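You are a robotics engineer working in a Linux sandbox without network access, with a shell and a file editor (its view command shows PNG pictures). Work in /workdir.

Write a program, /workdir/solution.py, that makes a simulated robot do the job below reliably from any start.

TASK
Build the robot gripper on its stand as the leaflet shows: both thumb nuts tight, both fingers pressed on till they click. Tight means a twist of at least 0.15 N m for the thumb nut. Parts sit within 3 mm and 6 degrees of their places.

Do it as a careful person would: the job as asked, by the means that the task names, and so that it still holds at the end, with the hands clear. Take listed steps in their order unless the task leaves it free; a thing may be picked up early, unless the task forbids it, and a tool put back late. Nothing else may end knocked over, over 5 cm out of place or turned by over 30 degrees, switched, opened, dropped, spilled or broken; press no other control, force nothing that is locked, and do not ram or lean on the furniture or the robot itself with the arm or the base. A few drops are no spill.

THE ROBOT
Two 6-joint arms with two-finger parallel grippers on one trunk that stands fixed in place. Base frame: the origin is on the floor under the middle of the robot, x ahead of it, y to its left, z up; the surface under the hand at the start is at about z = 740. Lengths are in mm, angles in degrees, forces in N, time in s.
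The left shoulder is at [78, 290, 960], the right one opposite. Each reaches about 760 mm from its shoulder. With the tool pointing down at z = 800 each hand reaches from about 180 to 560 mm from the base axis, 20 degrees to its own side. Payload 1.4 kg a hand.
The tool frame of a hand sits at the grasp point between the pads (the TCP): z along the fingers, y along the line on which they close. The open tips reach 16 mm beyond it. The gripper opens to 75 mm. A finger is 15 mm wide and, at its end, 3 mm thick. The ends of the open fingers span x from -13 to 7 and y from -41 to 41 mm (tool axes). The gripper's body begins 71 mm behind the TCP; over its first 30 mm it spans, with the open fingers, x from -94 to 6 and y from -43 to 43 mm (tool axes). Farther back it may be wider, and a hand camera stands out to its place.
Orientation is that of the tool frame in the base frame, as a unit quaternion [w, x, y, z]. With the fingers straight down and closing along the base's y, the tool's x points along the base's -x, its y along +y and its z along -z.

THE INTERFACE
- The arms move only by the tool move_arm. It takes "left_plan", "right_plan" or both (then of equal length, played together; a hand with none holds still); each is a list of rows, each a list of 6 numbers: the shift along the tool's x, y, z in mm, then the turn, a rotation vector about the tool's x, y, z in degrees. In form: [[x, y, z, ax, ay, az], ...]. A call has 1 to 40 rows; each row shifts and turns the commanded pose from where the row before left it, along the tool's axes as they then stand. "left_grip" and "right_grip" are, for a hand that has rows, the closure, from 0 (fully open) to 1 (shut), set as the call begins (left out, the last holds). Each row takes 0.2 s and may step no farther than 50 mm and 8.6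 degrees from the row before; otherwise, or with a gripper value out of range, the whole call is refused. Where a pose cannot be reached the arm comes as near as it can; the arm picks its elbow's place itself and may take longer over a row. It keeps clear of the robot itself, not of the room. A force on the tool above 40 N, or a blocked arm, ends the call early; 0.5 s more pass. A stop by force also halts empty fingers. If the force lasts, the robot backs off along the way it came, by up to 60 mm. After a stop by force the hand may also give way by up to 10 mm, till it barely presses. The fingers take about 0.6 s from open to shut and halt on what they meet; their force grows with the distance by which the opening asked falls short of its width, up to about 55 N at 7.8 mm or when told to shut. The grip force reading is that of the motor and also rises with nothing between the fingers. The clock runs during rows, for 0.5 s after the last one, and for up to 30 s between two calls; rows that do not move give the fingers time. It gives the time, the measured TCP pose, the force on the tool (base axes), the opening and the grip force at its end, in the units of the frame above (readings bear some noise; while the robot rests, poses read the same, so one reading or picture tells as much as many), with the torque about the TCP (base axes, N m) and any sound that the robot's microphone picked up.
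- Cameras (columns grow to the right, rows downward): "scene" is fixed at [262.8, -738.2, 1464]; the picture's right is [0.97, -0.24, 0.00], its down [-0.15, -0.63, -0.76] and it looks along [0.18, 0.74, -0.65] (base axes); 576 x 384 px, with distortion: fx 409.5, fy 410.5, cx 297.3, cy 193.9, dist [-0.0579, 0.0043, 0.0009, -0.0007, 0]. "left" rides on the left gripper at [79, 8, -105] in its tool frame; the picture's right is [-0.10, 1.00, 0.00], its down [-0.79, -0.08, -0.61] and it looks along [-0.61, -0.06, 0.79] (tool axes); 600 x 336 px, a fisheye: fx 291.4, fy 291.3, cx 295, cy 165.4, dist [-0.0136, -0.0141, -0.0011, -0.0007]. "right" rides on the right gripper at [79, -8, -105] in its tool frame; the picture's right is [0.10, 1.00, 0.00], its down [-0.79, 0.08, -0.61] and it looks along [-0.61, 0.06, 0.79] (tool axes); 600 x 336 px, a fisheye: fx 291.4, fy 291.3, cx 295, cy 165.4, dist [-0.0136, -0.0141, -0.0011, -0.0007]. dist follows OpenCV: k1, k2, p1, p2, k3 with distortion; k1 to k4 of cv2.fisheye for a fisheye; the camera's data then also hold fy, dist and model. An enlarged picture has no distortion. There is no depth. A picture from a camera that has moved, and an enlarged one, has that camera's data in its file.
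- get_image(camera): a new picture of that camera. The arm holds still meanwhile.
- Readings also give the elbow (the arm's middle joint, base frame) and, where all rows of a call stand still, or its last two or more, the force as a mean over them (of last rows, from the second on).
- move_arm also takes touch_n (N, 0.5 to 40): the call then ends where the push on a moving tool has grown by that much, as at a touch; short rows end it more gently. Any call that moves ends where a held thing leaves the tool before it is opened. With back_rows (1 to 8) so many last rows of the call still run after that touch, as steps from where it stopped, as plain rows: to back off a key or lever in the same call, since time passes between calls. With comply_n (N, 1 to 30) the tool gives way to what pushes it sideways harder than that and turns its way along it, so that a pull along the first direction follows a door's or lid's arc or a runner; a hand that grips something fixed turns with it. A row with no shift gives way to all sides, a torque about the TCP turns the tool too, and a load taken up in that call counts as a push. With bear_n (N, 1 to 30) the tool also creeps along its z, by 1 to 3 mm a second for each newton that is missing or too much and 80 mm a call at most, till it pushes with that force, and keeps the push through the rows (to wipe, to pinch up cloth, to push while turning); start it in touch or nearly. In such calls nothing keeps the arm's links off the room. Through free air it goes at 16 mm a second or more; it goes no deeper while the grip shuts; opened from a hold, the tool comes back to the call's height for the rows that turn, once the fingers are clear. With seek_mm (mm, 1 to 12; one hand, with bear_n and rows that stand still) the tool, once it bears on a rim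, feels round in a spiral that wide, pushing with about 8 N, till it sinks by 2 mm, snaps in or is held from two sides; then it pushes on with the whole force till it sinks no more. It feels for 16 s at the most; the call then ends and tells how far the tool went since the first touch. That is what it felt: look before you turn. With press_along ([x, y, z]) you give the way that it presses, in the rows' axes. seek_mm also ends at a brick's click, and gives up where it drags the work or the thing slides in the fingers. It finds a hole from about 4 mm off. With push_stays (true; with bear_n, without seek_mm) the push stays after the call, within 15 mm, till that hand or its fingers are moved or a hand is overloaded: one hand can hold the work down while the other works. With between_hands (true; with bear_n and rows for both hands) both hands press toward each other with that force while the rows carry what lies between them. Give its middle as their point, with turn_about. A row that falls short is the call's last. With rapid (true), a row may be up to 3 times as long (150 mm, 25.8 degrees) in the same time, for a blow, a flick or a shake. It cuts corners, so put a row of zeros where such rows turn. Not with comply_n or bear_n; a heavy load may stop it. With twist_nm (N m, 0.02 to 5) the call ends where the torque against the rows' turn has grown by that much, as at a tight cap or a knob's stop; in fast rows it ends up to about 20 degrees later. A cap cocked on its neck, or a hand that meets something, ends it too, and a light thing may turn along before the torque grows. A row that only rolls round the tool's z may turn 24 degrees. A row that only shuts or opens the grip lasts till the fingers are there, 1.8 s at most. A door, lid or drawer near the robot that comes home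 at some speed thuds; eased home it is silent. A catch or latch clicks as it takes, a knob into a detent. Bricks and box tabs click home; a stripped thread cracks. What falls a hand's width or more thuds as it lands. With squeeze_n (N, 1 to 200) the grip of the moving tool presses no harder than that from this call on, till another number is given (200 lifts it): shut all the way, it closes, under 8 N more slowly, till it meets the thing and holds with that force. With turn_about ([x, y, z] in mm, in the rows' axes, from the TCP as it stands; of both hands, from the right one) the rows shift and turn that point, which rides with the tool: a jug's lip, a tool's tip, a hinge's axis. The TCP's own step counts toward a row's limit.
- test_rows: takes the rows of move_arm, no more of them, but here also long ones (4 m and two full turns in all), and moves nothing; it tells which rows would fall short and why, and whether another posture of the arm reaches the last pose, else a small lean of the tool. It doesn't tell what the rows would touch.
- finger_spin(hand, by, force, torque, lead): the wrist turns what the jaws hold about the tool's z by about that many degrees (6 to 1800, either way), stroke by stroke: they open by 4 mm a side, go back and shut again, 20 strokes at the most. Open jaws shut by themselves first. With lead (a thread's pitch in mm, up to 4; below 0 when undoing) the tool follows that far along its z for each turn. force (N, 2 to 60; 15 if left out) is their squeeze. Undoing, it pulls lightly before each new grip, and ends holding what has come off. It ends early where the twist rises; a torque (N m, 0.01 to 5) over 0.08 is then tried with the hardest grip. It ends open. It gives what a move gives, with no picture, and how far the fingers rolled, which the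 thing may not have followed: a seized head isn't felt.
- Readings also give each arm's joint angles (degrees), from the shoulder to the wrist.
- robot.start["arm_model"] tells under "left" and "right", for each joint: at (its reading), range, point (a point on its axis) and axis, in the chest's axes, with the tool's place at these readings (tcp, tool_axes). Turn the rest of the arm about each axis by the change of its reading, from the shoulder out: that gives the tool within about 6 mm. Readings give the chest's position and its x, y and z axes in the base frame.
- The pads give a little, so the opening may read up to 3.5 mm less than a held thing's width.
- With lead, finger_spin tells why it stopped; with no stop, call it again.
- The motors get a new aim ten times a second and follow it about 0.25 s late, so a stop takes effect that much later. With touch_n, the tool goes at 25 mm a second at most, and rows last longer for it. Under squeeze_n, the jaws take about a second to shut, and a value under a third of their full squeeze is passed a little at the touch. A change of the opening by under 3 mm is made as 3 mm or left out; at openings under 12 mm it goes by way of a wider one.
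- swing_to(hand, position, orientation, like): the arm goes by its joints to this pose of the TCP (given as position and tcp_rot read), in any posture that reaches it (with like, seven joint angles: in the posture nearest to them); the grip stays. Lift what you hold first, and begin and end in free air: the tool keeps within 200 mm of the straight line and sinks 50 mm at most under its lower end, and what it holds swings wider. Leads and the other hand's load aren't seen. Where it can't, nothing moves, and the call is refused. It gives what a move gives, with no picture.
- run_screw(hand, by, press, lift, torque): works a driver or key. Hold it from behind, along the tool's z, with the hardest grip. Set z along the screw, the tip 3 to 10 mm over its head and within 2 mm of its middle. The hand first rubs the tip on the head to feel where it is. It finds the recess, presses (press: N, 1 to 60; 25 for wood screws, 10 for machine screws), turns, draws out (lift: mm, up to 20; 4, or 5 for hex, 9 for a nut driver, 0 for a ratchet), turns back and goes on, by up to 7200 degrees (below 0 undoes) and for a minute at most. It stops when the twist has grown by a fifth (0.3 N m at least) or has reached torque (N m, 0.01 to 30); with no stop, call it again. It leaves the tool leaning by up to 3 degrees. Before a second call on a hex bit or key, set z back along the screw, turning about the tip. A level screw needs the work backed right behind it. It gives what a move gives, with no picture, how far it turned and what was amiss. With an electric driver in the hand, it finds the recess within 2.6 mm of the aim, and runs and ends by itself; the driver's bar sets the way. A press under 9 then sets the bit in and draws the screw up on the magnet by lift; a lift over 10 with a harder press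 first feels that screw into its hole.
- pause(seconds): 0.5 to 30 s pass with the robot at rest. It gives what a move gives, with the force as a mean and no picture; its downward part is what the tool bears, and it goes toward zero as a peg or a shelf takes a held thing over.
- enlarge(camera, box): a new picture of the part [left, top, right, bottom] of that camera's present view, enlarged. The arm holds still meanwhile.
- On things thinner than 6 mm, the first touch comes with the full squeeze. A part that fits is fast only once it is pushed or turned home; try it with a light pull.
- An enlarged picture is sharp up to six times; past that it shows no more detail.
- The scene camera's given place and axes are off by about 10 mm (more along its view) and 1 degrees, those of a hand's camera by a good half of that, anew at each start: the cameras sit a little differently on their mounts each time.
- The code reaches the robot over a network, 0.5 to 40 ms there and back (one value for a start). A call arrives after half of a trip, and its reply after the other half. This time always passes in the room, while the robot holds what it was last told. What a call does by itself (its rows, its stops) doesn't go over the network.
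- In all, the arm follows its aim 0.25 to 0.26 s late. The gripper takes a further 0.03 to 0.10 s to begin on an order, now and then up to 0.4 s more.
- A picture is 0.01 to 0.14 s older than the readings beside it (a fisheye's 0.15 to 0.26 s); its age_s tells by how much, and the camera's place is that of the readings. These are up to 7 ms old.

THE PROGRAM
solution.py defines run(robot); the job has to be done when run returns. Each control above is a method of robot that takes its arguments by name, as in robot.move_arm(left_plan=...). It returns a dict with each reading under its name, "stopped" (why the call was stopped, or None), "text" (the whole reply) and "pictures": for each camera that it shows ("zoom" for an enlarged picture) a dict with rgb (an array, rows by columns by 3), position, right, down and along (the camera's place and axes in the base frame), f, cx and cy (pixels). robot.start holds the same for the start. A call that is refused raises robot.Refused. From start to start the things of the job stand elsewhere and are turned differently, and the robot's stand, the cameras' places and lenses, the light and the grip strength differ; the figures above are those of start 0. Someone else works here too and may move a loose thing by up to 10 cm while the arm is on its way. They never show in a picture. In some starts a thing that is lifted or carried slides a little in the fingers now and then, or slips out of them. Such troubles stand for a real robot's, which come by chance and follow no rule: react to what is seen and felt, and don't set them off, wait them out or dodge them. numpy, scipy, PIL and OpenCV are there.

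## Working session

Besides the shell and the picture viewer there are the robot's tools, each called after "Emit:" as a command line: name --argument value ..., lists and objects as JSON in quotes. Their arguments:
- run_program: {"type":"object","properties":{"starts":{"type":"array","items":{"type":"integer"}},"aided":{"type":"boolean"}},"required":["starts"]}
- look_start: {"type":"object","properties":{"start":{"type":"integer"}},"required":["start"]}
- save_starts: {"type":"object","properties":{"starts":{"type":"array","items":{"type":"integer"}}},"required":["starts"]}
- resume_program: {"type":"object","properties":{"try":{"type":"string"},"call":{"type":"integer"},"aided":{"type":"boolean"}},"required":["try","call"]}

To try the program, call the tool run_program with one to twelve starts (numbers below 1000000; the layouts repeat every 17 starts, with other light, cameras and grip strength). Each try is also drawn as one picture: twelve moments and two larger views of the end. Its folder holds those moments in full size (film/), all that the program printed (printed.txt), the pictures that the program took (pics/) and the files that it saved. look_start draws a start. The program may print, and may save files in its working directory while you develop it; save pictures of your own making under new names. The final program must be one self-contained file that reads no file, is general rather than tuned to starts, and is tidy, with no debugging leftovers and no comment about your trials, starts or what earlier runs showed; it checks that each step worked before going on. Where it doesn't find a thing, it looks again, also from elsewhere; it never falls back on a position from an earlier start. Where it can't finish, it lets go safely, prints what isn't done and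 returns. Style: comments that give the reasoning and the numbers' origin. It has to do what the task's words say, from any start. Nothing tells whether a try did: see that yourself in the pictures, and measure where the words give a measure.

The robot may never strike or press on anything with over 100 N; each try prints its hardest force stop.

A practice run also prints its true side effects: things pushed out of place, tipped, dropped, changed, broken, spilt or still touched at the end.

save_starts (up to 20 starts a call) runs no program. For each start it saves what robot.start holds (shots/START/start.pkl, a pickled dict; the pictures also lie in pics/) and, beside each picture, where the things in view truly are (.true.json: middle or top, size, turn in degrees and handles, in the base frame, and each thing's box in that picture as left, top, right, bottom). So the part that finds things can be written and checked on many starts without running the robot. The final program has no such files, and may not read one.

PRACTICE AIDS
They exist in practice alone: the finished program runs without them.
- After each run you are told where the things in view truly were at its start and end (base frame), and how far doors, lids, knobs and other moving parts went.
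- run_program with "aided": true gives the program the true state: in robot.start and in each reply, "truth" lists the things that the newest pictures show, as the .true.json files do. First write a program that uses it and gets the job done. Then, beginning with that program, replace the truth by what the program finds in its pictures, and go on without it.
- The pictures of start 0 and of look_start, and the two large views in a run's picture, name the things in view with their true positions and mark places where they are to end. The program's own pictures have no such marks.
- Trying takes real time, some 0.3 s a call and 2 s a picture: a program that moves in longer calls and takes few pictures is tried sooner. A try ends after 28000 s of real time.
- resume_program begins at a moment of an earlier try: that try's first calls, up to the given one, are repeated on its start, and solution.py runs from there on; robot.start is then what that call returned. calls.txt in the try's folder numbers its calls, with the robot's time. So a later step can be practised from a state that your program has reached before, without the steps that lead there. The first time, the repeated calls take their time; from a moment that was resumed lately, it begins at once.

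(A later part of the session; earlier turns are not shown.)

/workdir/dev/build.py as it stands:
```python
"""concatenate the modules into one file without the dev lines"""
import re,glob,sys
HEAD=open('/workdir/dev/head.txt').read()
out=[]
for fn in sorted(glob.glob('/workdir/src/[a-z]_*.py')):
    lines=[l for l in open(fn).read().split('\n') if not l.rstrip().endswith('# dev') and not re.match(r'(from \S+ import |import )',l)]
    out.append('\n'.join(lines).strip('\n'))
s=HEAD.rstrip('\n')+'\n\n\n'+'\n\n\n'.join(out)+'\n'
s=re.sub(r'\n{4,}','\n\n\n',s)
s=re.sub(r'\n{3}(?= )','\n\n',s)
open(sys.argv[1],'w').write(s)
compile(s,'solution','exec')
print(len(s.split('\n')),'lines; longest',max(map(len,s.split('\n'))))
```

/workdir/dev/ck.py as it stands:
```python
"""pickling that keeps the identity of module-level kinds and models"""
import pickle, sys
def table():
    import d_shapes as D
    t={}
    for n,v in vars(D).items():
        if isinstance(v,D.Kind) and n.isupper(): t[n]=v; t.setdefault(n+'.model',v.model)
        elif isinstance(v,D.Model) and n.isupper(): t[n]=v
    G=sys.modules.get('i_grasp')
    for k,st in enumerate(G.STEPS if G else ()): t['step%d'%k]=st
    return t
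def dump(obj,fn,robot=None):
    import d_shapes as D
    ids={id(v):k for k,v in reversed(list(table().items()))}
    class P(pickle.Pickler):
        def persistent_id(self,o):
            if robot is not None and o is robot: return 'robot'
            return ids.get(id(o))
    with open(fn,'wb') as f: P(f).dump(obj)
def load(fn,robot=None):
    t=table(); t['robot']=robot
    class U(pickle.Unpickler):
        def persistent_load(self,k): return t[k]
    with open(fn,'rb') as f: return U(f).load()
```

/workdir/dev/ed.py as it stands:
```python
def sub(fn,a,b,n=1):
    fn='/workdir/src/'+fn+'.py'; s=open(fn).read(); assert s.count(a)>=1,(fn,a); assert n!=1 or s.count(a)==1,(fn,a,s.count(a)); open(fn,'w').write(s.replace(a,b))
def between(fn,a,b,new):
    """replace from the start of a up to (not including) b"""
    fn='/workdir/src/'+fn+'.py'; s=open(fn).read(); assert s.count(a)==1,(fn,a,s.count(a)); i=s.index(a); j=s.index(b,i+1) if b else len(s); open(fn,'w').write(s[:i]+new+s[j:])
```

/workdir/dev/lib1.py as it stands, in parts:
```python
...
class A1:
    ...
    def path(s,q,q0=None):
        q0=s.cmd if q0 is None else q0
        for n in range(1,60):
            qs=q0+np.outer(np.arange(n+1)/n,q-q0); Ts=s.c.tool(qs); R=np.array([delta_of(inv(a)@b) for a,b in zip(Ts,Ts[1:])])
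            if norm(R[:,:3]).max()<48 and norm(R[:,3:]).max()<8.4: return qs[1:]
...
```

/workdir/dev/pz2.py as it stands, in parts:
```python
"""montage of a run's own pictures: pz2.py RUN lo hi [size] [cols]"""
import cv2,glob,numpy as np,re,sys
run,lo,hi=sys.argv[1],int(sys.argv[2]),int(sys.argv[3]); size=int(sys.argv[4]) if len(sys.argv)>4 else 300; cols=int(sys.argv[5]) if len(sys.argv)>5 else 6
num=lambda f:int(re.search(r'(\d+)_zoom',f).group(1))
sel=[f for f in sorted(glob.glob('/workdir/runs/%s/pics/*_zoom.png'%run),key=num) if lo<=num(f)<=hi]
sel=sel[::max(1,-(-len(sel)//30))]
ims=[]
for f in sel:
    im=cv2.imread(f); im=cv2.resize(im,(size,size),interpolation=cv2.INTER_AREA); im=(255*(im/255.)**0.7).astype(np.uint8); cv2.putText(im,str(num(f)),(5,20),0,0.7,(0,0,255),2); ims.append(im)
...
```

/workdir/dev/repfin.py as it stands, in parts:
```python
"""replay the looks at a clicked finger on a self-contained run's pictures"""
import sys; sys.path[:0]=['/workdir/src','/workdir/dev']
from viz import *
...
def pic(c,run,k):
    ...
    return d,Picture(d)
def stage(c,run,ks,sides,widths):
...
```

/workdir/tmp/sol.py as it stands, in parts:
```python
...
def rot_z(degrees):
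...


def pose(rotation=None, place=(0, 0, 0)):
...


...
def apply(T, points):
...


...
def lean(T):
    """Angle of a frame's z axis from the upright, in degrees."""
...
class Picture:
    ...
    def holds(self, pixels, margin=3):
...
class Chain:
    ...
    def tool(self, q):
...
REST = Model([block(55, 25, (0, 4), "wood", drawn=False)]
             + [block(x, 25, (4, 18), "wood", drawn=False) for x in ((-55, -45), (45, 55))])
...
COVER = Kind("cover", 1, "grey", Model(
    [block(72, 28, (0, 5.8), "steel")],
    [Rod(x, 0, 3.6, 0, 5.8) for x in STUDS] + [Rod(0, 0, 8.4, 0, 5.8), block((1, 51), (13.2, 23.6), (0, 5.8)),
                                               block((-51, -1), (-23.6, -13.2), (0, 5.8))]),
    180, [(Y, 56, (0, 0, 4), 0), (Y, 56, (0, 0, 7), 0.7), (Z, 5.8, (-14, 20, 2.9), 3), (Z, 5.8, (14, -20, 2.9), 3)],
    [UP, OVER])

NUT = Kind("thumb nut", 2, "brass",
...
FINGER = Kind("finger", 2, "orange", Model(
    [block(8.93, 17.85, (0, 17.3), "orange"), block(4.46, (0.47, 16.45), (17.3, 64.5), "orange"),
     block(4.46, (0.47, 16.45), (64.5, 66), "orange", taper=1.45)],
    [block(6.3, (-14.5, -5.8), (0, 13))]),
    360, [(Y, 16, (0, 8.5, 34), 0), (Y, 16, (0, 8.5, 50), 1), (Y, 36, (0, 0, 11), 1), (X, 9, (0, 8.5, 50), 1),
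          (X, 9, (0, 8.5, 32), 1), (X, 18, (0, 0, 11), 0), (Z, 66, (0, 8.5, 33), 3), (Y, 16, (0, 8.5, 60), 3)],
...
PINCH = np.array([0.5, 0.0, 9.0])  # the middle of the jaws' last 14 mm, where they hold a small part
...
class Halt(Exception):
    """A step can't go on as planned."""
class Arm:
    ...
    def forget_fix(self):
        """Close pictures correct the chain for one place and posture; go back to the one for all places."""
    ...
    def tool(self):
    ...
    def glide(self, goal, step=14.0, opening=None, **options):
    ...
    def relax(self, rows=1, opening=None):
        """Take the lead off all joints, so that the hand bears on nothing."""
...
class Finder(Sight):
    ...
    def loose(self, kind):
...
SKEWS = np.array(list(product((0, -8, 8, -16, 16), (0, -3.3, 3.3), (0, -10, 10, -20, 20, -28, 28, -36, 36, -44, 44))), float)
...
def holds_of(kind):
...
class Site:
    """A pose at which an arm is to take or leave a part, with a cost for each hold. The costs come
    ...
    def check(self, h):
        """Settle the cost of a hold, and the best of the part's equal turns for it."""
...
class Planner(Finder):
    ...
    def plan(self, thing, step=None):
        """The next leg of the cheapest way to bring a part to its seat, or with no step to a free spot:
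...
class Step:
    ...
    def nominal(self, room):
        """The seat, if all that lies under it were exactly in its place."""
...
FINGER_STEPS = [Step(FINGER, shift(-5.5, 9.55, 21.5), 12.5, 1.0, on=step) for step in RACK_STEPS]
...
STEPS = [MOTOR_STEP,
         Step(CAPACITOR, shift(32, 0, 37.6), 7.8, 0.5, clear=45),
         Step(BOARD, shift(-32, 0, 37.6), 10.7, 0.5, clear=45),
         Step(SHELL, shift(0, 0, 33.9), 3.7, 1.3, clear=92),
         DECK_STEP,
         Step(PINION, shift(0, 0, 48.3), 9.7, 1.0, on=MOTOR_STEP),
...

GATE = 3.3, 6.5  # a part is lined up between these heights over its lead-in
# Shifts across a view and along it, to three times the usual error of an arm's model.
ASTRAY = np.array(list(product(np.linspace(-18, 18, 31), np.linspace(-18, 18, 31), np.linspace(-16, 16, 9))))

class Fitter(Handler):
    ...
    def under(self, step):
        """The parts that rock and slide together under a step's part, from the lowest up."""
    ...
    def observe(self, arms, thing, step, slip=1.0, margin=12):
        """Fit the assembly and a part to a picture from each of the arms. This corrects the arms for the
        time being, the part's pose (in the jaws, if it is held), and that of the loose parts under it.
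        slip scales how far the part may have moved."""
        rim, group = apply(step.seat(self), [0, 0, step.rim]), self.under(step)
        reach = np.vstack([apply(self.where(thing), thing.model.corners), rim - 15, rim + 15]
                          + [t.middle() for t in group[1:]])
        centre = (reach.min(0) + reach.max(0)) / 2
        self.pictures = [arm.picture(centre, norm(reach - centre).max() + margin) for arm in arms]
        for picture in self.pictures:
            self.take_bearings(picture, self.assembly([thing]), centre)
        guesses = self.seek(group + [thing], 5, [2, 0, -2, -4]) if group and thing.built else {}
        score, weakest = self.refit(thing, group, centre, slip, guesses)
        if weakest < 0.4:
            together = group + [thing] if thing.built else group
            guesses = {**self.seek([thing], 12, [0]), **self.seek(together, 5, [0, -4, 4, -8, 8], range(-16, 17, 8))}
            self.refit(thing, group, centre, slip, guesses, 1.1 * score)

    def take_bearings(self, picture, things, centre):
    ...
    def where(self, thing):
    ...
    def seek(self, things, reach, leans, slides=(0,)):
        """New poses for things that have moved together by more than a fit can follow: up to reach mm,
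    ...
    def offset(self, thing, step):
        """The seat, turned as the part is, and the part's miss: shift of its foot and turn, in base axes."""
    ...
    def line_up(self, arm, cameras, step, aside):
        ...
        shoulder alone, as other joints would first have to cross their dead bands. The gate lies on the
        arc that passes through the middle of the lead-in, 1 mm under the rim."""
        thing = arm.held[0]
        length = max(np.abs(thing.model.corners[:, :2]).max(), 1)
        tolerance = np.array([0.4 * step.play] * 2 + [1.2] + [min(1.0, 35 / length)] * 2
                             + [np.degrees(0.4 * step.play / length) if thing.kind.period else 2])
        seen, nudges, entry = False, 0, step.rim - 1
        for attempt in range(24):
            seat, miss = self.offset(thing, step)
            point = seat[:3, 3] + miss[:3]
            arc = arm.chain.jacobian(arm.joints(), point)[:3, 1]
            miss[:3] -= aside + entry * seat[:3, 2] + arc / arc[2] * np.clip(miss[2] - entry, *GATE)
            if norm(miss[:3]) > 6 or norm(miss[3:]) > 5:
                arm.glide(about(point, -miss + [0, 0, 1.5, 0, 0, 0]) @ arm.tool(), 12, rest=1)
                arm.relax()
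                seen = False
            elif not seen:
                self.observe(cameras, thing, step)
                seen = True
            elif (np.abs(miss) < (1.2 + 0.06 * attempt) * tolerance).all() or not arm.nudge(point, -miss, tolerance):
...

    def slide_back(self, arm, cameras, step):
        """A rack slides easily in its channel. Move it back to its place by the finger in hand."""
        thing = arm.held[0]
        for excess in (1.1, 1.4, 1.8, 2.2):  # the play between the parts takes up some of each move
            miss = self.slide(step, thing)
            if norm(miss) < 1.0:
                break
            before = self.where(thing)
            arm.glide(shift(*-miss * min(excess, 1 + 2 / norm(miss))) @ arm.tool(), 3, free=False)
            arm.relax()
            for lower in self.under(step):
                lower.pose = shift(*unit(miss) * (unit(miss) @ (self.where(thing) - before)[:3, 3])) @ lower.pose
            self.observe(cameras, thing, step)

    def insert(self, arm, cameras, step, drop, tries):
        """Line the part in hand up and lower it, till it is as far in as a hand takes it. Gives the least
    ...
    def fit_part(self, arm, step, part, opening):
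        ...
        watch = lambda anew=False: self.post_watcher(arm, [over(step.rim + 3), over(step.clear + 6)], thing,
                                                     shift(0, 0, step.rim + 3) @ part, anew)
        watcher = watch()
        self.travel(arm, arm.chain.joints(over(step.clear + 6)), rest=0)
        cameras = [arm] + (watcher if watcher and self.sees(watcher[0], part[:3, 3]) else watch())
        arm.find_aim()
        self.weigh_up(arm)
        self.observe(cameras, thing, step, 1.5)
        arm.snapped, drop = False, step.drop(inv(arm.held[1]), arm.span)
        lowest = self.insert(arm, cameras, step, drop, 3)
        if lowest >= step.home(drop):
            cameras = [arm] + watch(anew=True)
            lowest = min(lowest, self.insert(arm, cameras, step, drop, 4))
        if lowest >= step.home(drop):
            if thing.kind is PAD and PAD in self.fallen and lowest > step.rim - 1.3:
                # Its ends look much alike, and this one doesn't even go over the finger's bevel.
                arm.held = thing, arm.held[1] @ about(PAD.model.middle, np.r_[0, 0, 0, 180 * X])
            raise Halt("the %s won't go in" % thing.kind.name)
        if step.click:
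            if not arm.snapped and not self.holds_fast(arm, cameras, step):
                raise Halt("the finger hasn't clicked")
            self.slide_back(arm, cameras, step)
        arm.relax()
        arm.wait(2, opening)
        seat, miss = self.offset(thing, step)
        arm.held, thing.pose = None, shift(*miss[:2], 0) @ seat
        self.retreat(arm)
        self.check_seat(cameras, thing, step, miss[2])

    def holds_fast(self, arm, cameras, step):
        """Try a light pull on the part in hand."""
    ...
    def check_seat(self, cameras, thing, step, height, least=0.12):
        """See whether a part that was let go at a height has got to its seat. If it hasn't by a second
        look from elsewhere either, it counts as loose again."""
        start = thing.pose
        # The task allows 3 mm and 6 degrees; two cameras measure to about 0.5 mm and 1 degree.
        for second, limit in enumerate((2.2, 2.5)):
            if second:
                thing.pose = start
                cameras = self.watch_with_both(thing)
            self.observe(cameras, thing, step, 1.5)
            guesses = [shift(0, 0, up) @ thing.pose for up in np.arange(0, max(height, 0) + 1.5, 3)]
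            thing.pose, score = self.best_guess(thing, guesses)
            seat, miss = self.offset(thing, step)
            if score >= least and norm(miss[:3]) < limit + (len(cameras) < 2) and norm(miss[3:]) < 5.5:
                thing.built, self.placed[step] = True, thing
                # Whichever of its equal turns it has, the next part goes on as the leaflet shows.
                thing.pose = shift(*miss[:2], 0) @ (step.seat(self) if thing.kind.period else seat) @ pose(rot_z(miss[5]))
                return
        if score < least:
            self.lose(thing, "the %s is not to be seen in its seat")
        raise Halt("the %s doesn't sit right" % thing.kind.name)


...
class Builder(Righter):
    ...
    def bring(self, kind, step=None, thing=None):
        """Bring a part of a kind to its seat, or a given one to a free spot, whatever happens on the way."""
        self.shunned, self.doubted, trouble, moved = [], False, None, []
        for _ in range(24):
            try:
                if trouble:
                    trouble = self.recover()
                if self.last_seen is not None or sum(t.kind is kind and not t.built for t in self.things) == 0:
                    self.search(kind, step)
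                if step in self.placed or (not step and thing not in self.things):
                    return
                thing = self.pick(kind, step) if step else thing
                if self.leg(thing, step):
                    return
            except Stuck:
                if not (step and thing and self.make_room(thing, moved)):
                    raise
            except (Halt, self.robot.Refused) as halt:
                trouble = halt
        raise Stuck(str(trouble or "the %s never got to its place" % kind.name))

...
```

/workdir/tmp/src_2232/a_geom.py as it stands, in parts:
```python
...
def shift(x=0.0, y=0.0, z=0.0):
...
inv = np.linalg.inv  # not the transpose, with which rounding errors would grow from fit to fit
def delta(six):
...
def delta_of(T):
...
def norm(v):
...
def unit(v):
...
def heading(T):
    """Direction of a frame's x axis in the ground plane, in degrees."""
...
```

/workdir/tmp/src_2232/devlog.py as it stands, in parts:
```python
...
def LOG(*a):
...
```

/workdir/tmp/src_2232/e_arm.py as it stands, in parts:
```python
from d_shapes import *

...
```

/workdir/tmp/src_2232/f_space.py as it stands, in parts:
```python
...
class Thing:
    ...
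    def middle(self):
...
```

```bash
cd /workdir; cp -r src tmp/src_0005; cat > tmp/e1.py <<'E'
import sys; sys.path.insert(0,'/workdir/dev')
from ed import *
sub('j_work','''ASTRAY = np.array(''','''# How far a finger on its rack can be off its place: along the channel, across it and up, then in lean, pitch and heading.
FINGER_PLAY = np.array([25, 3, 0.8, 5, 1.5, 3])
ASTRAY = np.array(''') if 0 else None
sub('j_work','''GATE = 3.3, 6.5  # a part is lined up between these heights over its lead-in
''','''GATE = 3.3, 6.5  # a part is lined up between these heights over its lead-in
FINGER_PLAY = np.array([25, 3, 0.8, 5, 1.5, 3])  # the shifts and turns that a finger can make together with its rack
''')
sub('j_work','''            together = group + [thing] if thing.built else group
            guesses = {**self.seek([thing], 12, [0]), **self.seek(together, 5, [0, -4, 4, -8, 8], range(-16, 17, 8))}
''','''            together = group + [thing] if thing.built else group
            leans = [0] if step.click else [0, -4, 4, -8, 8]  # a bare rack stands flat in its channel
            guesses = {**self.seek([thing], 12, [0]), **self.seek(together, 5, leans, range(-16, 17, 8))}
''')
sub('j_work','''    def slide_back(self, arm, cameras, step):''','''    def carry_rack(self, step, finger):
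        """A finger that has clicked on hides its rack, but tells where that is."""
        place = step.nominal(self)
        off = np.clip(delta_of(inv(place) @ self.where(finger)), -FINGER_PLAY, FINGER_PLAY)
        self.placed[step.on].pose = place @ delta(off) @ inv(step.place)

    def slide_back(self, arm, cameras, step):''')
sub('j_work','''            before = self.where(thing)
            arm.glide(shift(*-miss * min(excess, 1 + 2 / norm(miss))) @ arm.tool(), 3, free=False)
            arm.relax()
            for lower in self.under(step):
                lower.pose = shift(*unit(miss) * (unit(miss) @ (self.where(thing) - before)[:3, 3])) @ lower.pose
            self.observe(cameras, thing, step)
''','''            arm.glide(shift(*-miss * min(excess, 1 + 2 / norm(miss))) @ arm.tool(), 3, free=False)
            arm.relax()
            self.carry_rack(step, thing)
            self.observe(cameras, thing, step)
        self.carry_rack(step, thing)
''')
sub('j_work','''        arm.snapped, drop = False, step.drop(inv(arm.held[1]), arm.span)
''','''        arm.snapped = arm.twin.snapped = False
        drop = step.drop(inv(arm.held[1]), arm.span)
''')
sub('j_work','''            if not arm.snapped and not self.holds_fast(arm, cameras, step):
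                raise Halt("the finger hasn't clicked")
''','''            arm.snapped = arm.snapped or self.holds_fast(arm, cameras, step)
            if not arm.snapped:
                raise Halt("the finger hasn't clicked")
''')
sub('j_work','''        look from elsewhere either, it counts as loose again."""
        start = thing.pose
''','''        look from elsewhere either, it counts as loose again. For a finger it is the click that tells:
        without one it rests only 1 mm higher, and with one it can't be taken up again."""
        start, clicked = thing.pose, step.click and any(arm.snapped for arm in self.arms)
''')
sub('j_work','''            seat, miss = self.offset(thing, step)
            LOG('SEATED', thing.kind.name, miss, score)  # dev
            if score >= least and norm(miss[:3]) < limit + (len(cameras) < 2) and norm(miss[3:]) < 5.5:
''','''            if clicked:
                self.carry_rack(step, thing)
            seat, miss = self.offset(thing, step)
            LOG('SEATED', thing.kind.name, miss, score)  # dev
            near = norm(miss[:3]) < limit + (len(cameras) < 2) and norm(miss[3:]) < 5.5
            if score >= least and (clicked and (near or second) if step.click else near):
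''')
sub('l_main','''        self.shunned, self.doubted, trouble, moved = [], False, None, []
''','''        self.shunned, self.doubted, trouble, moved = [], False, None, []
        for arm in self.arms:
            arm.snapped = False
''')
sub('d_shapes','''    180, [(Y, 56, (0, 0, 4), 0), (Y, 56, (0, 0, 7), 0.7), (Z, 5.8, (-14, 20, 2.9), 3), (Z, 5.8, (14, -20, 2.9), 3)],
''','''    180, [(Y, 56, (0, 0, 4), 0), (Y, 56, (0, 0, 7), 0.7), (Z, 5.8, (-14, 20, 2.9), 3), (Z, 5.8, (14, -20, 2.9), 3)]
    + [(Y, 56, (x, 0, 4), abs(x) / 2) for x in (-32, -16, 16, 32)],
''')
E
python tmp/e1.py; cat dev/t226.py; grep -n "def delta" -A8 src/a_geom.py; grep -n "" runs/060_start251/printed.txt; python dev/pz2.py 060_start251 480 900 300 6; ls runs/060_start251/pics | grep zoom.png | sed 's/_zoom.png//' | sort -n | tail -40 | tr '\n' ' '
```

```text
from sv import *
from l_main import *
import ck,time,devlog,io
n,c=ck.load('runs/058_start226/ck_4.pkl')
print(n,c.things, c.table)
t=c.loose(DECK)[0]; print(t.pose.round(2), heading(t.pose))
for (x,y,a) in ((237,486,99),(237,486,9),(260,490,99),(280,490,99)):
    t.pose=pose(rot_z(a),(x,y,c.table))
    devlog.S.f=io.StringIO(); t0=time.time(); c.shunned=[]
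    try: c.plan(t,DECK_STEP); print(x,y,a,devlog.S.f.getvalue(),time.time()-t0)
    except Halt as e: print(x,y,a,'FAIL',time.time()-t0)
    h=holds_of(DECK)
    s=Site(c,c.arms[0],t,h,t.pose); print(' finite',np.isfinite(s.costs).sum(),np.sort(s.costs)[:5])
    s=Site(c,c.arms[0],t,h,t.pose,skews=SKEWS); print(' finite skew',np.isfinite(s.costs).sum(),np.sort(s.costs)[:5])
58:def delta(six):
59-    return pose(turn(six[3:6]), six[:3])
60-
61-
62-def about(point, six):
63-    """A small change whose turn is about a point."""
64-    R = turn(six[3:6])
65-    return pose(R, point + six[:3] - R @ point)
66-
--
68:def delta_of(T):
69-    return np.concatenate([T[:3, 3], turn_of(T)])
70-
71-
72-def apply(T, points):
73-    return np.asarray(points, float) @ T[:3, :3].T + T[:3, 3]
74-
75-
76-def norm(v):
1:Stopped: no grip brings the cover to its place
2:Not done: cover, thumb nut, thumb nut, finger, finger, finger pad, finger pad, mast, camera
447 449 451 454 459 460 461 466 467 484 485 493 494 498 499 502 504 506 508 511 516 519 522 524 527 529 535 539 541 543 546 548 554 557 559 561 564 567 569 575 
```

View /workdir/tmp/m.png

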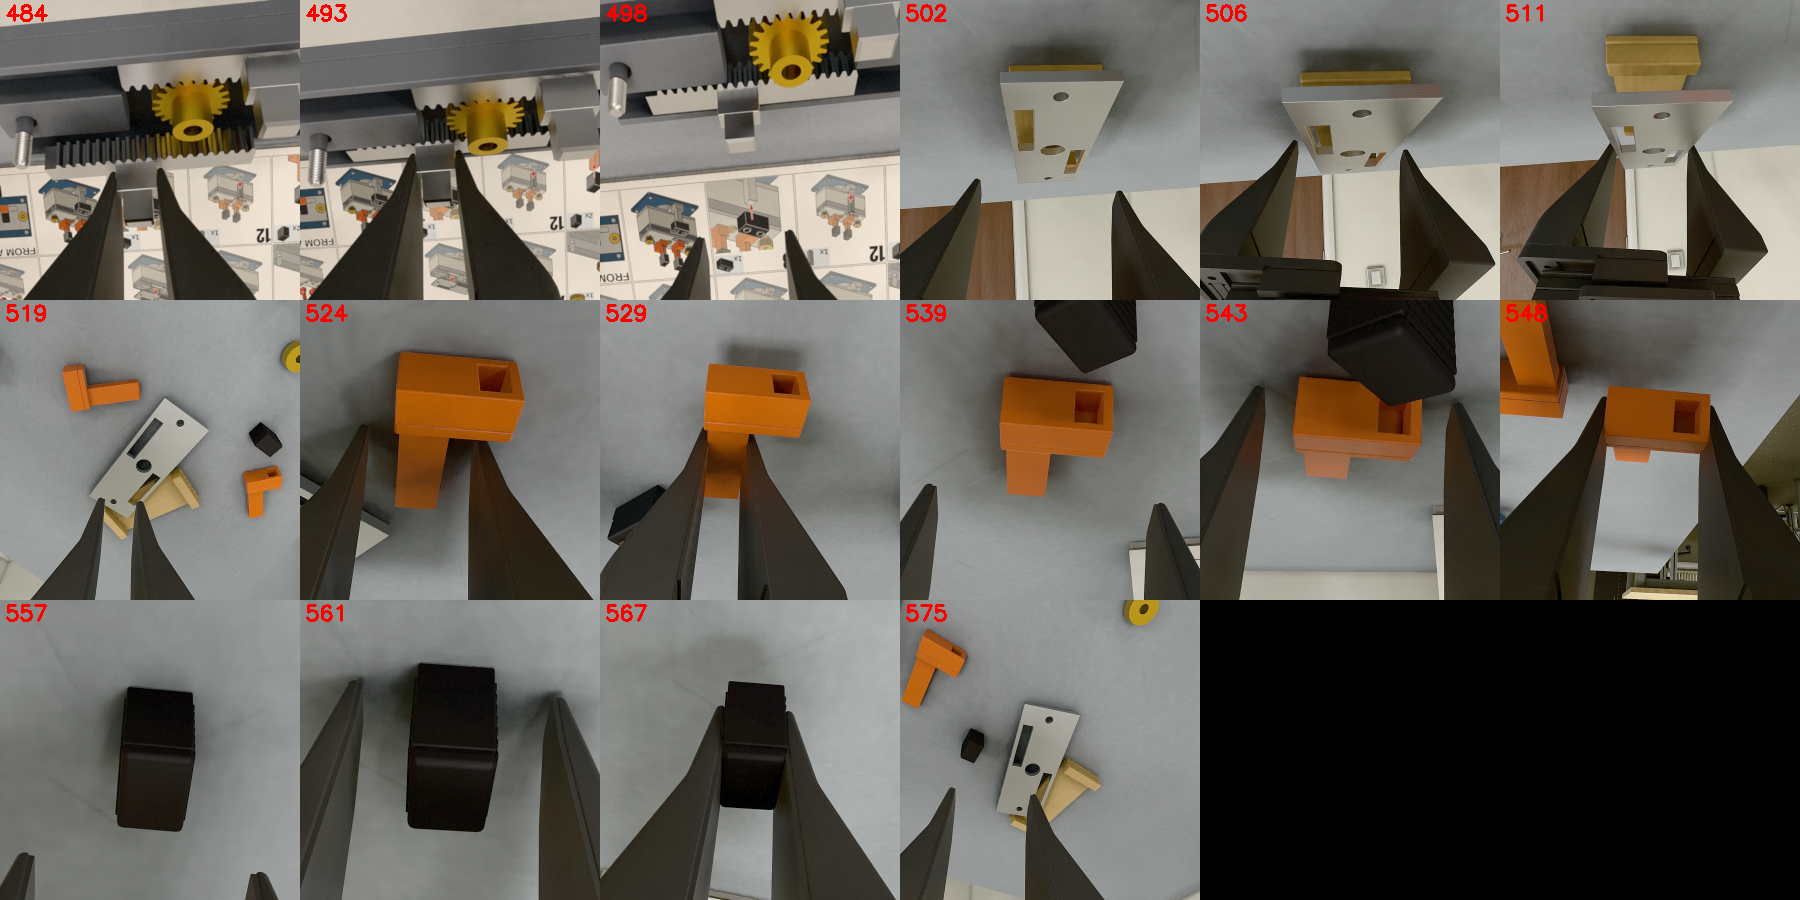

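```bash
cd /workdir; cat > dev/t251.py <<'E'
from sv import *
from l_main import *
import ck,time,devlog,io,sys
n,c=ck.load('runs/054_start183/ck_8.pkl')
t=c.loose(COVER)[0]; rest=[u for u in c.things if u.model is REST][0]; print(t.pose[:3,3].round(),heading(t.pose),rest.pose[:3,3].round(),heading(rest.pose),c.table,len(holds_of(COVER).found))
def tr(W,tag):
    t.pose=W; devlog.S.f=io.StringIO(); t0=time.time(); c.shunned=[]
    try: h,s=c.plan(t,STEPS[8]); print(tag,devlog.S.f.getvalue().strip()[10:],'at',apply(s.holds.tools[h],PINCH).round(1),round(time.time()-t0,1),flush=True)
    except Halt as e: print(tag,'FAIL',round(time.time()-t0,1),flush=True)
tr(t.pose,'as laid')
rest.pose=pose(rot_z(-94),(562,-366,c.table))
things=c.things; c.things=[u for u in things if u is t or not u.kind or u.built or norm(u.middle()[:2]-[513,-337])>150]
tr(pose(rot_z(-71),(513,-337,c.table)),'251')
tr(pose(rot_z(-71),(513,-337,c.table+3)),'251 up')
E
cd /workdir; PYTHONPATH=dev:src timeout 300 python dev/t251.py; grep -n "def hand_gap" -B2 -A28 src/f_space.py
```

```text
105-        return [t for t in self.things if t not in skip and t not in held]
106-
107:    def hand_gap(self, T, width, skip=(), floor=True):
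108-        """Air between a hand and the table, the walls and the things."""
109-        corners = apply(T, hand_corners(width))
110-        gap = min([FAR] + [wall.depth(corners).min() for wall in self.walls])
111-        if floor:
112-            gap = min(gap, corners[:, 2].min() - self.table)
113-        back = inv(T)
114-        things = self.standing(skip)
115-        if things:
116-            reach = hand_depth(apply(back, [t.middle() for t in things]), width)
117-            for thing, distance in zip(things, reach):
118-                if distance - thing.model.radius < gap:
119-                    gap = min(gap, least_depth(lambda p: hand_depth(p, width), thing.model, back @ thing.pose))
120-        return gap
121-
122-    def part_gap(self, model, T, skip=(), floor=True):
123-        """Air between a part at T and everything else."""
124-        corners = apply(T, model.corners)
125-        gap = min([FAR] + [wall.depth(corners).min() for wall in self.walls])
126-        if floor:
127-            gap = min(gap, corners[:, 2].min() - self.table)
128-        for thing in self.standing(skip):
129-            if norm(thing.middle() - apply(T, model.middle)) - thing.model.radius - model.radius < gap:
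130-                gap = min(gap, least_depth(bulk_of(model).depth, thing.model, inv(T) @ thing.pose))
131-        return gap
132-
133-    def hidden(self, eye, marks, skip=()):
134-        """Which of some points lie behind a thing, seen from an eye."""
135-        lost, middle = np.zeros(len(marks), bool), marks.mean(0)Traceback (most recent call last):
  File "/workdir/dev/t251.py", line 1, in <module>
    from sv import *
  File "/workdir/dev/sv.py", line 2, in <module>
    from viz import *
  File "/workdir/dev/viz.py", line 2, in <module>
    from b_fit import *
  File "/workdir/src/b_fit.py", line 1, in <module>
    from a_geom import *
  File "/workdir/src/a_geom.py", line 1, in <module>
    import cv2
ModuleNotFoundError: No module named 'cv2'
```

```bash
cd /workdir; echo $PYTHONPATH; timeout 300 python dev/t251.py
```

```text
[ 563. -365.  758.] 86.57116724922152 [ 563. -365.  740.] 86.57116724922152 739.7092654392369 542
as laid lan cover@[563, -365, 761]/0.92 13.09 [[r [ 563. -365.] 56 37 3.82 skew 8.00] [r seat 56 40 3.73]] at [ 0.   0.  11.7] 1.4
251 lan cover@[513, -337, 743]/0.92 26.58 [[r [ 513. -337.] 56 37 1.87] [r seat 56 40 3.17]] at [-32.    0.   11.7] 1.6
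251 up lan cover@[513, -337, 746]/0.92 25.89 [[r [ 513. -337.] 56 40 1.17] [r seat 56 40 3.17]] at [-32.    0.   11.7] 0.3
```

```bash
cd /workdir; grep -h "plan cover" runs/05[0-4]_*/log.txt | cut -c1-150 | sort -k4 | awk '{$1="";$2="";print}' | sort | uniq | head -40; cat >> dev/t251.py <<'E'
n,c=ck.load('runs/054_start183/ck_8.pkl'); t=c.loose(COVER)[0]; H=holds_of(COVER)
for name,sk in (('plain',SKEWS[:1]),('skew',SKEWS)):
    a=Site(c,c.arms[1],t,H,t.pose,skews=sk); b=Site(c,c.arms[1],t,H,STEPS[8].seat(c),0,STEPS[8])
    for h in np.argsort(a.costs+H.costs)[:14]:
        if np.isfinite(a.costs[h]):
            r=a.costs[h],b.costs[h]; a.check(h); b.check(h); print(name,apply(H.tools[h],PINCH).round(1),round(180-lean(H.tools[h])),H.costs[h].round(1),np.round(r,1),a.costs[h].round(1),b.costs[h].round(1))
E
timeout 300 python dev/t251.py | tail -30
```

```text
  plan cover@[338, -259, 743]/0.84 11.36 [[l [ 338. -259.] 56 40 1.73] [l seat 56 40 4.08]]
  plan cover@[338, -295, 743]/0.86 13.19 [[r [ 338. -295.] 56 40 4.01] [r seat 56 40 3.64]]
  plan cover@[339, -260, 743]/0.84 4.60 [[l seat 56 40 4.60]]
  plan cover@[340, -297, 743]/0.86 3.15 [[r seat 56 40 3.15]]
  plan cover@[340, -300, 743]/0.73 10.99 [[r [ 340. -300.] 56 40 1.64] [r seat 56 40 3.81]]
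  plan cover@[343, -300, 743]/0.73 2.70 [[r seat 56 39 2.70]]
  plan cover@[376, -337, 743]/0.84 2.24 [[r seat 56 20 2.24]]
  plan cover@[380, -340, 743]/0.84 4.86 [[r [ 380. -340.] 56 20 0.95] [r seat 56 20 2.48]]
  plan cover@[415, -333, 760]/0.62 2.65 [[r [ 415. -333.] 56 20 0.20] [r seat 56 20 2.45]]
  plan cover@[415, -334, 760]/0.69 2.82 [[r seat 56 29 2.82]]
  plan cover@[416, -334, 760]/0.62 2.68 [[r seat 56 20 2.68]]
  plan cover@[416, -335, 760]/0.69 3.28 [[r [ 416. -335.] 56 30 0.45] [r seat 56 30 2.83]]
  plan cover@[433, -215, 761]/0.72 5.76 [[r [ 433. -215.] 56 50 1.71] [r seat 56 50 4.05]]
  plan cover@[435, -215, 761]/0.72 4.22 [[r seat 56 50 4.22]]
  plan cover@[441, -422, 760]/0.80 2.98 [[r seat 56 20 2.98]]
  plan cover@[441, -426, 760]/0.80 2.71 [[r [ 441. -426.] 56 20 0.20] [r seat 56 20 2.52]]
  plan cover@[472, -185, 761]/0.75 3.68 [[r [ 472. -185.] 56 30 0.45] [r seat 56 30 3.23]]
  plan cover@[473, -185, 760]/0.62 2.83 [[r seat 56 29 2.83]]
  plan cover@[473, -186, 760]/0.62 3.47 [[r [ 473. -186.] 56 30 0.45] [r seat 56 30 3.03]]
  plan cover@[474, -186, 761]/0.75 3.26 [[r seat 56 30 3.26]]
  plan cover@[498, -430, 760]/0.69 3.31 [[r [ 498. -430.] 56 30 0.45] [r seat 56 30 2.87]]
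  plan cover@[498, -431, 760]/0.69 2.86 [[r seat 56 30 2.86]]
  plan cover@[499, -430, 760]/0.72 2.74 [[r seat 56 30 2.74]]
  plan cover@[499, -430, 760]/0.72 3.48 [[r [ 499. -430.] 56 30 0.45] [r seat 56 30 3.03]]
  plan cover@[513, -283, 760]/0.78 3.47 [[r [ 513. -283.] 56 30 0.45] [r seat 56 30 3.03]]
  plan cover@[514, -216, 760]/0.76 4.39 [[r seat 56 50 4.39]]
  plan cover@[514, -217, 760]/0.76 7.80 [[r [ 514. -217.] 56 50 3.82] [r seat 56 50 3.98]]
  plan cover@[514, -284, 760]/0.78 2.68 [[r seat 56 29 2.68]]
  plan cover@[520, -314, 760]/0.83 3.51 [[r [ 520. -314.] 56 30 0.45] [r seat 56 30 3.06]]
  plan cover@[521, -314, 760]/0.83 2.85 [[r seat 56 30 2.85]]
  plan cover@[521, -315, 760]/0.94 3.39 [[r seat 56 19 3.39]]
  plan cover@[522, -315, 760]/0.94 2.95 [[r [ 522. -315.] 56 20 0.20] [r seat 56 20 2.75]]
  plan cover@[536, -448, 760]/0.91 5.95 [[r seat 56 30 5.95]]
  plan cover@[540, -449, 760]/0.65 15.46 [[r [ 540. -449.] 56 30 3.71] [r seat 56 30 6.25]]
  plan cover@[541, -447, 760]/0.65 6.43 [[r seat 56 30 6.43]]
  plan cover@[541, -448, 760]/0.91 9.81 [[r [ 541. -448.] 56 30 3.97] [r seat 56 30 5.84]]
  plan cover@[544, -455, 760]/0.88 2.99 [[r [ 544. -455.] 56 20 0.20] [r seat 56 20 2.79]]
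  plan cover@[545, -456, 760]/0.86 3.10 [[r [ 545. -456.] 56 20 0.20] [r seat 56 20 2.91]]
  plan cover@[545, -456, 760]/0.88 2.41 [[r seat 56 20 2.41]]
  plan cover@[546, -456, 760]/0.86 3.43 [[r seat 56 20 3.43]]
251 lan cover@[513, -337, 743]/0.92 26.58 [[r [ 513. -337.] 56 37 1.87] [r seat 56 40 3.17]] at [-32.    0.   11.7] 1.7
251 up lan cover@[513, -337, 746]/0.92 25.89 [[r [ 513. -337.] 56 40 1.17] [r seat 56 40 3.17]] at [-32.    0.   11.7] 0.3
plain [0. 0. 4.] 0 0.0 [2.5 inf] 2.5 inf
plain [0. 0. 4.] 0 0.0 [2.5 inf] 2.5 inf
plain [0. 0. 4.] 20 0.0 [2.6 inf] 2.6 inf
plain [0. 0. 4.] 20 0.0 [2.6 inf] 2.6 inf
plain [0. 0. 7.] 0 0.7 [2.9 inf] 2.9 inf
plain [0. 0. 7.] 0 0.7 [2.9 inf] 2.9 inf
plain [0. 0. 7.] 20 0.7 [ 3. inf] 3.0 inf
plain [0. 0. 7.] 20 0.7 [ 3. inf] 3.0 inf
plain [16.  0.  4.] 20 8.0 [2.3 inf] 2.3 inf
plain [-16.   0.   4.] 20 8.0 [2.3 inf] 2.3 inf
plain [-16.   0.   4.] 10 8.0 [2.3 inf] 2.3 inf
plain [16.  0.  4.] 10 8.0 [2.3 inf] 2.3 inf
plain [16.  0.  4.] 0 8.0 [2.5 inf] 2.5 inf
plain [-16.   0.   4.] 0 8.0 [2.5 inf] 2.5 inf
skew [0. 0. 4.] 0 0.0 [2.4 inf] 2.4 inf
skew [0. 0. 4.] 0 0.0 [2.4 inf] 2.4 inf
skew [0. 0. 4.] 20 0.0 [2.5 inf] 2.5 inf
skew [0. 0. 4.] 20 0.0 [2.5 inf] 2.5 inf
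skew [0. 0. 4.] 10 0.0 [2.7 inf] 2.7 inf
skew [0. 0. 4.] 10 0.0 [2.7 inf] 2.7 inf
skew [0. 0. 4.] 10 0.0 [2.7 inf] 2.7 inf
skew [0. 0. 4.] 10 0.0 [2.7 inf] 2.7 inf
skew [0. 0. 4.] 30 0.0 [3.5 inf] 4.8 inf
skew [0. 0. 4.] 30 0.0 [3.5 inf] 4.8 inf
skew [0. 0. 7.] 0 0.7 [2.8 inf] 2.8 inf
skew [0. 0. 7.] 0 0.7 [2.8 inf] 2.8 inf
skew [0. 0. 4.] 20 0.0 [3.5 inf] 5.7 inf
skew [0. 0. 4.] 20 0.0 [3.5 inf] 5.7 inf
```

```bash
cd /workdir; cat > dev/repfin2.py <<'E'
from repfin import *
for run,ckf,pairs in (('060_start247','runs/054_start179/ck_11.pkl',[(834,835),(839,840)]),('060_start245','runs/054_start177/ck_11.pkl',[(868,869),(874,875)])):
  for snapped in (True,False):
    n,c=ck.load(ckf); step=FINGER_STEPS[0]
    def st(ks):
        ds=[pic(c,run,k)[0] for k in ks]; sides=['l','r'] if ds[0]['position'][1]>ds[1]['position'][1] else ['r','l']
        for a in c.arms: a.forget_fix()
        return stage(c,run,ks,sides,(33.,33.))
    arms=st(pairs[0]); c.watch_with_both=lambda thing:st(pairs[1])
    thing=c.loose(FINGER)[0]; thing.pose=step.seat(c)
    c.placed[step.on].pose=c.placed[step.on].pose@delta(np.array([3.5,0,1,7,0,0.]))
    for a in c.arms: a.snapped=False
    c.arms[0].snapped=snapped; devlog.S.f=io.StringIO()
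    try: c.check_seat(arms,thing,step,0); r='ok'
    except Halt as e: r=str(e)
    print(run,snapped,r,[l for l in devlog.S.f.getvalue().split('\n') if 'SEATED' in l],'finger',delta_of(inv(step.nominal(c))@thing.pose).round(1),'rack',delta_of(inv(step.on.nominal(c))@c.placed[step.on].pose).round(1))
# slide_back with a mock arm
n,c=ck.load('runs/054_start179/ck_11.pkl'); run='060_start247'; arms=stage(c,run,(829,830),'rl',(16.,33.)); arm=arms[0]; thing=c.loose(FINGER)[0]
devlog.S.f=io.StringIO(); thing.pose=step.seat(c); c.observe(arms,thing,step,1.5); arm.held=thing,inv(arm.tool())@thing.pose@shift(1.5,0,0); arm.span=16
arm.glide=lambda *a,**k:True; arm.relax=lambda *a,**k:True
c.slide_back(arm,arms,step); print(devlog.S.f.getvalue()[-900:],c.offset(thing,step)[1])
E
timeout 400 python dev/repfin2.py
```

```text
060_start247 True ok ['   0    0.0 SEATED finger [ 0.  0.  0. -0.  0. -0.] 0.62'] finger [-1.5 -1.5 -0.  -0.1  0.2  2.3] rack [-1.2 -1.4 -0.  -0.1  0.2  2.3]
060_start247 False the finger doesn't sit right ['   0    0.0 SEATED finger [ 2.02  3.38 -1.98 -0.2   7.2   1.37] 0.62', '   0    0.0 SEATED finger [ 2.11  2.3  -2.01 -0.22  6.55  0.49] 0.79'] finger [-1.2 -1.4 -0.  -0.2 -0.2  1.2] rack [ 1.2 -1.   1.   6.4 -0.   0.7]
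060_start245 True ok ['   0    0.0 SEATED finger [ 0.  0.  0.  0. -0. -0.] 0.53'] finger [ 0.2 -0.4 -0.2 -0.   0.1  1.1] rack [ 0.4 -0.3 -0.2 -0.   0.1  1.1]
060_start245 False the finger doesn't sit right ['   0    0.0 SEATED finger [ 1.08  3.62 -2.12  0.62  5.82  1.79] 0.53', '   0    0.0 SEATED finger [ 0.04  3.2  -1.89  0.05  3.68  1.02] 0.66'] finger [ 0.9 -0.3 -0.2 -0.2 -0.   0.9] rack [ 4.1  1.   1.2  3.5 -0.1 -0.2]
   0    0.0   ASTRAY right True 0.61 [-0.83  0.17 -3.88]
   0    0.0   bearings left 0.18 0.67 [-8.38  2.58 -7.81]
   0    0.0   ASTRAY left True 0.67 [-8.38  2.58 -7.81]
   0    0.0   observe 6.1 [fing:75/0.27 deck:31/0.97 thum:175/0.56 cove:88/0.86 fing:231/0.87 deck:86/0.93 shel:36/1.00 thum:102/0.72 cove:403/0.81 pini:51/0.62] [ 0.8 -0.1 -1.1  0.3 -2.3  1.5  0.   0.   0.  -0.1  0.1  0.3] [-0.2  0.   0.2]
   0    0.0   resought 7.7/6.7 [fing:74/0.32 deck:30/1.00 thum:167/0.60 cove:88/0.85 fing:234/0.88 rack:34/0.39 deck:93/0.86 shel:34/1.00 thum:100/0.75 cove:409/0.81 pini:53/0.63] [ 0.1  0.  -0.1 -0.  -0.1  0.  -0.   0.   0.  -0.1  0.   0. ] [-0.2  0.1  0.3]
   0    0.0   rack off by [-0.   -0.16 -0.  ]
 [ 0.    0.   -0.36  0.    0.   -0.  ]
```

```bash
cd /workdir; python - <<'E'
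import sys; sys.path.insert(0,'/workdir/dev')
from ed import *
sub('d_shapes','''    + [(Y, 56, (x, 0, 4), abs(x) / 2) for x in (-32, -16, 16, 32)],
''','''    + [(Y, 56, (x, 0, 4), abs(x) / 2) for x in (-32, -16, 16, 32)],  # last resorts, since it may swing in the jaws
''')
E
python dev/build.py tmp/sol.py && python dev/lint.py tmp/sol.py && cp tmp/sol.py solution.py && cp tmp/sol.py tmp/sol_061.py && diff tmp/sol_060.py solution.py; python -c "import solution"
```

```text
3156 lines; longest 130
755c755,756
<     180, [(Y, 56, (0, 0, 4), 0), (Y, 56, (0, 0, 7), 0.7), (Z, 5.8, (-14, 20, 2.9), 3), (Z, 5.8, (14, -20, 2.9), 3)],
---
>     180, [(Y, 56, (0, 0, 4), 0), (Y, 56, (0, 0, 7), 0.7), (Z, 5.8, (-14, 20, 2.9), 3), (Z, 5.8, (14, -20, 2.9), 3)]
>     + [(Y, 56, (x, 0, 4), abs(x) / 2) for x in (-32, -16, 16, 32)],  # last resorts, since it may swing in the jaws
2393a2395
> FINGER_PLAY = np.array([25, 3, 0.8, 5, 1.5, 3])  # the shifts and turns that a finger can make together with its rack
2471c2473,2474
<             guesses = {**self.seek([thing], 12, [0]), **self.seek(together, 5, [0, -4, 4, -8, 8], range(-16, 17, 8))}
---
>             leans = [0] if step.click else [0, -4, 4, -8, 8]  # a bare rack stands flat in its channel
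>             guesses = {**self.seek([thing], 12, [0]), **self.seek(together, 5, leans, range(-16, 17, 8))}
2654a2658,2663
>     def carry_rack(self, step, finger):
>         """A finger that has clicked on hides its rack, but tells where that is."""
>         place = step.nominal(self)
>         off = np.clip(delta_of(inv(place) @ self.where(finger)), -FINGER_PLAY, FINGER_PLAY)
>         self.placed[step.on].pose = place @ delta(off) @ inv(step.place)
> 
2662d2670
<             before = self.where(thing)
2665,2666c2673
<             for lower in self.under(step):
<                 lower.pose = shift(*unit(miss) * (unit(miss) @ (self.where(thing) - before)[:3, 3])) @ lower.pose
---
>             self.carry_rack(step, thing)
2667a2675
>         self.carry_rack(step, thing)
2705c2713,2714
<         arm.snapped, drop = False, step.drop(inv(arm.held[1]), arm.span)
---
>         arm.snapped = arm.twin.snapped = False
>         drop = step.drop(inv(arm.held[1]), arm.span)
2716c2725,2726
<             if not arm.snapped and not self.holds_fast(arm, cameras, step):
---
>             arm.snapped = arm.snapped or self.holds_fast(arm, cameras, step)
>             if not arm.snapped:
2735,2736c2745,2747
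<         look from elsewhere either, it counts as loose again."""
<         start = thing.pose
---
>         look from elsewhere either, it counts as loose again. For a finger it is the click that tells:
>         without one it rests only 1 mm higher, and with one it can't be taken up again."""
>         start, clicked = thing.pose, step.click and any(arm.snapped for arm in self.arms)
2744a2756,2757
>             if clicked:
>                 self.carry_rack(step, thing)
2746c2759,2760
<             if score >= least and norm(miss[:3]) < limit + (len(cameras) < 2) and norm(miss[3:]) < 5.5:
---
>             near = norm(miss[:3]) < limit + (len(cameras) < 2) and norm(miss[3:]) < 5.5
>             if score >= least and (clicked and (near or second) if step.click else near):
3031a3046,3047
>         for arm in self.arms:
>             arm.snapped = False
```

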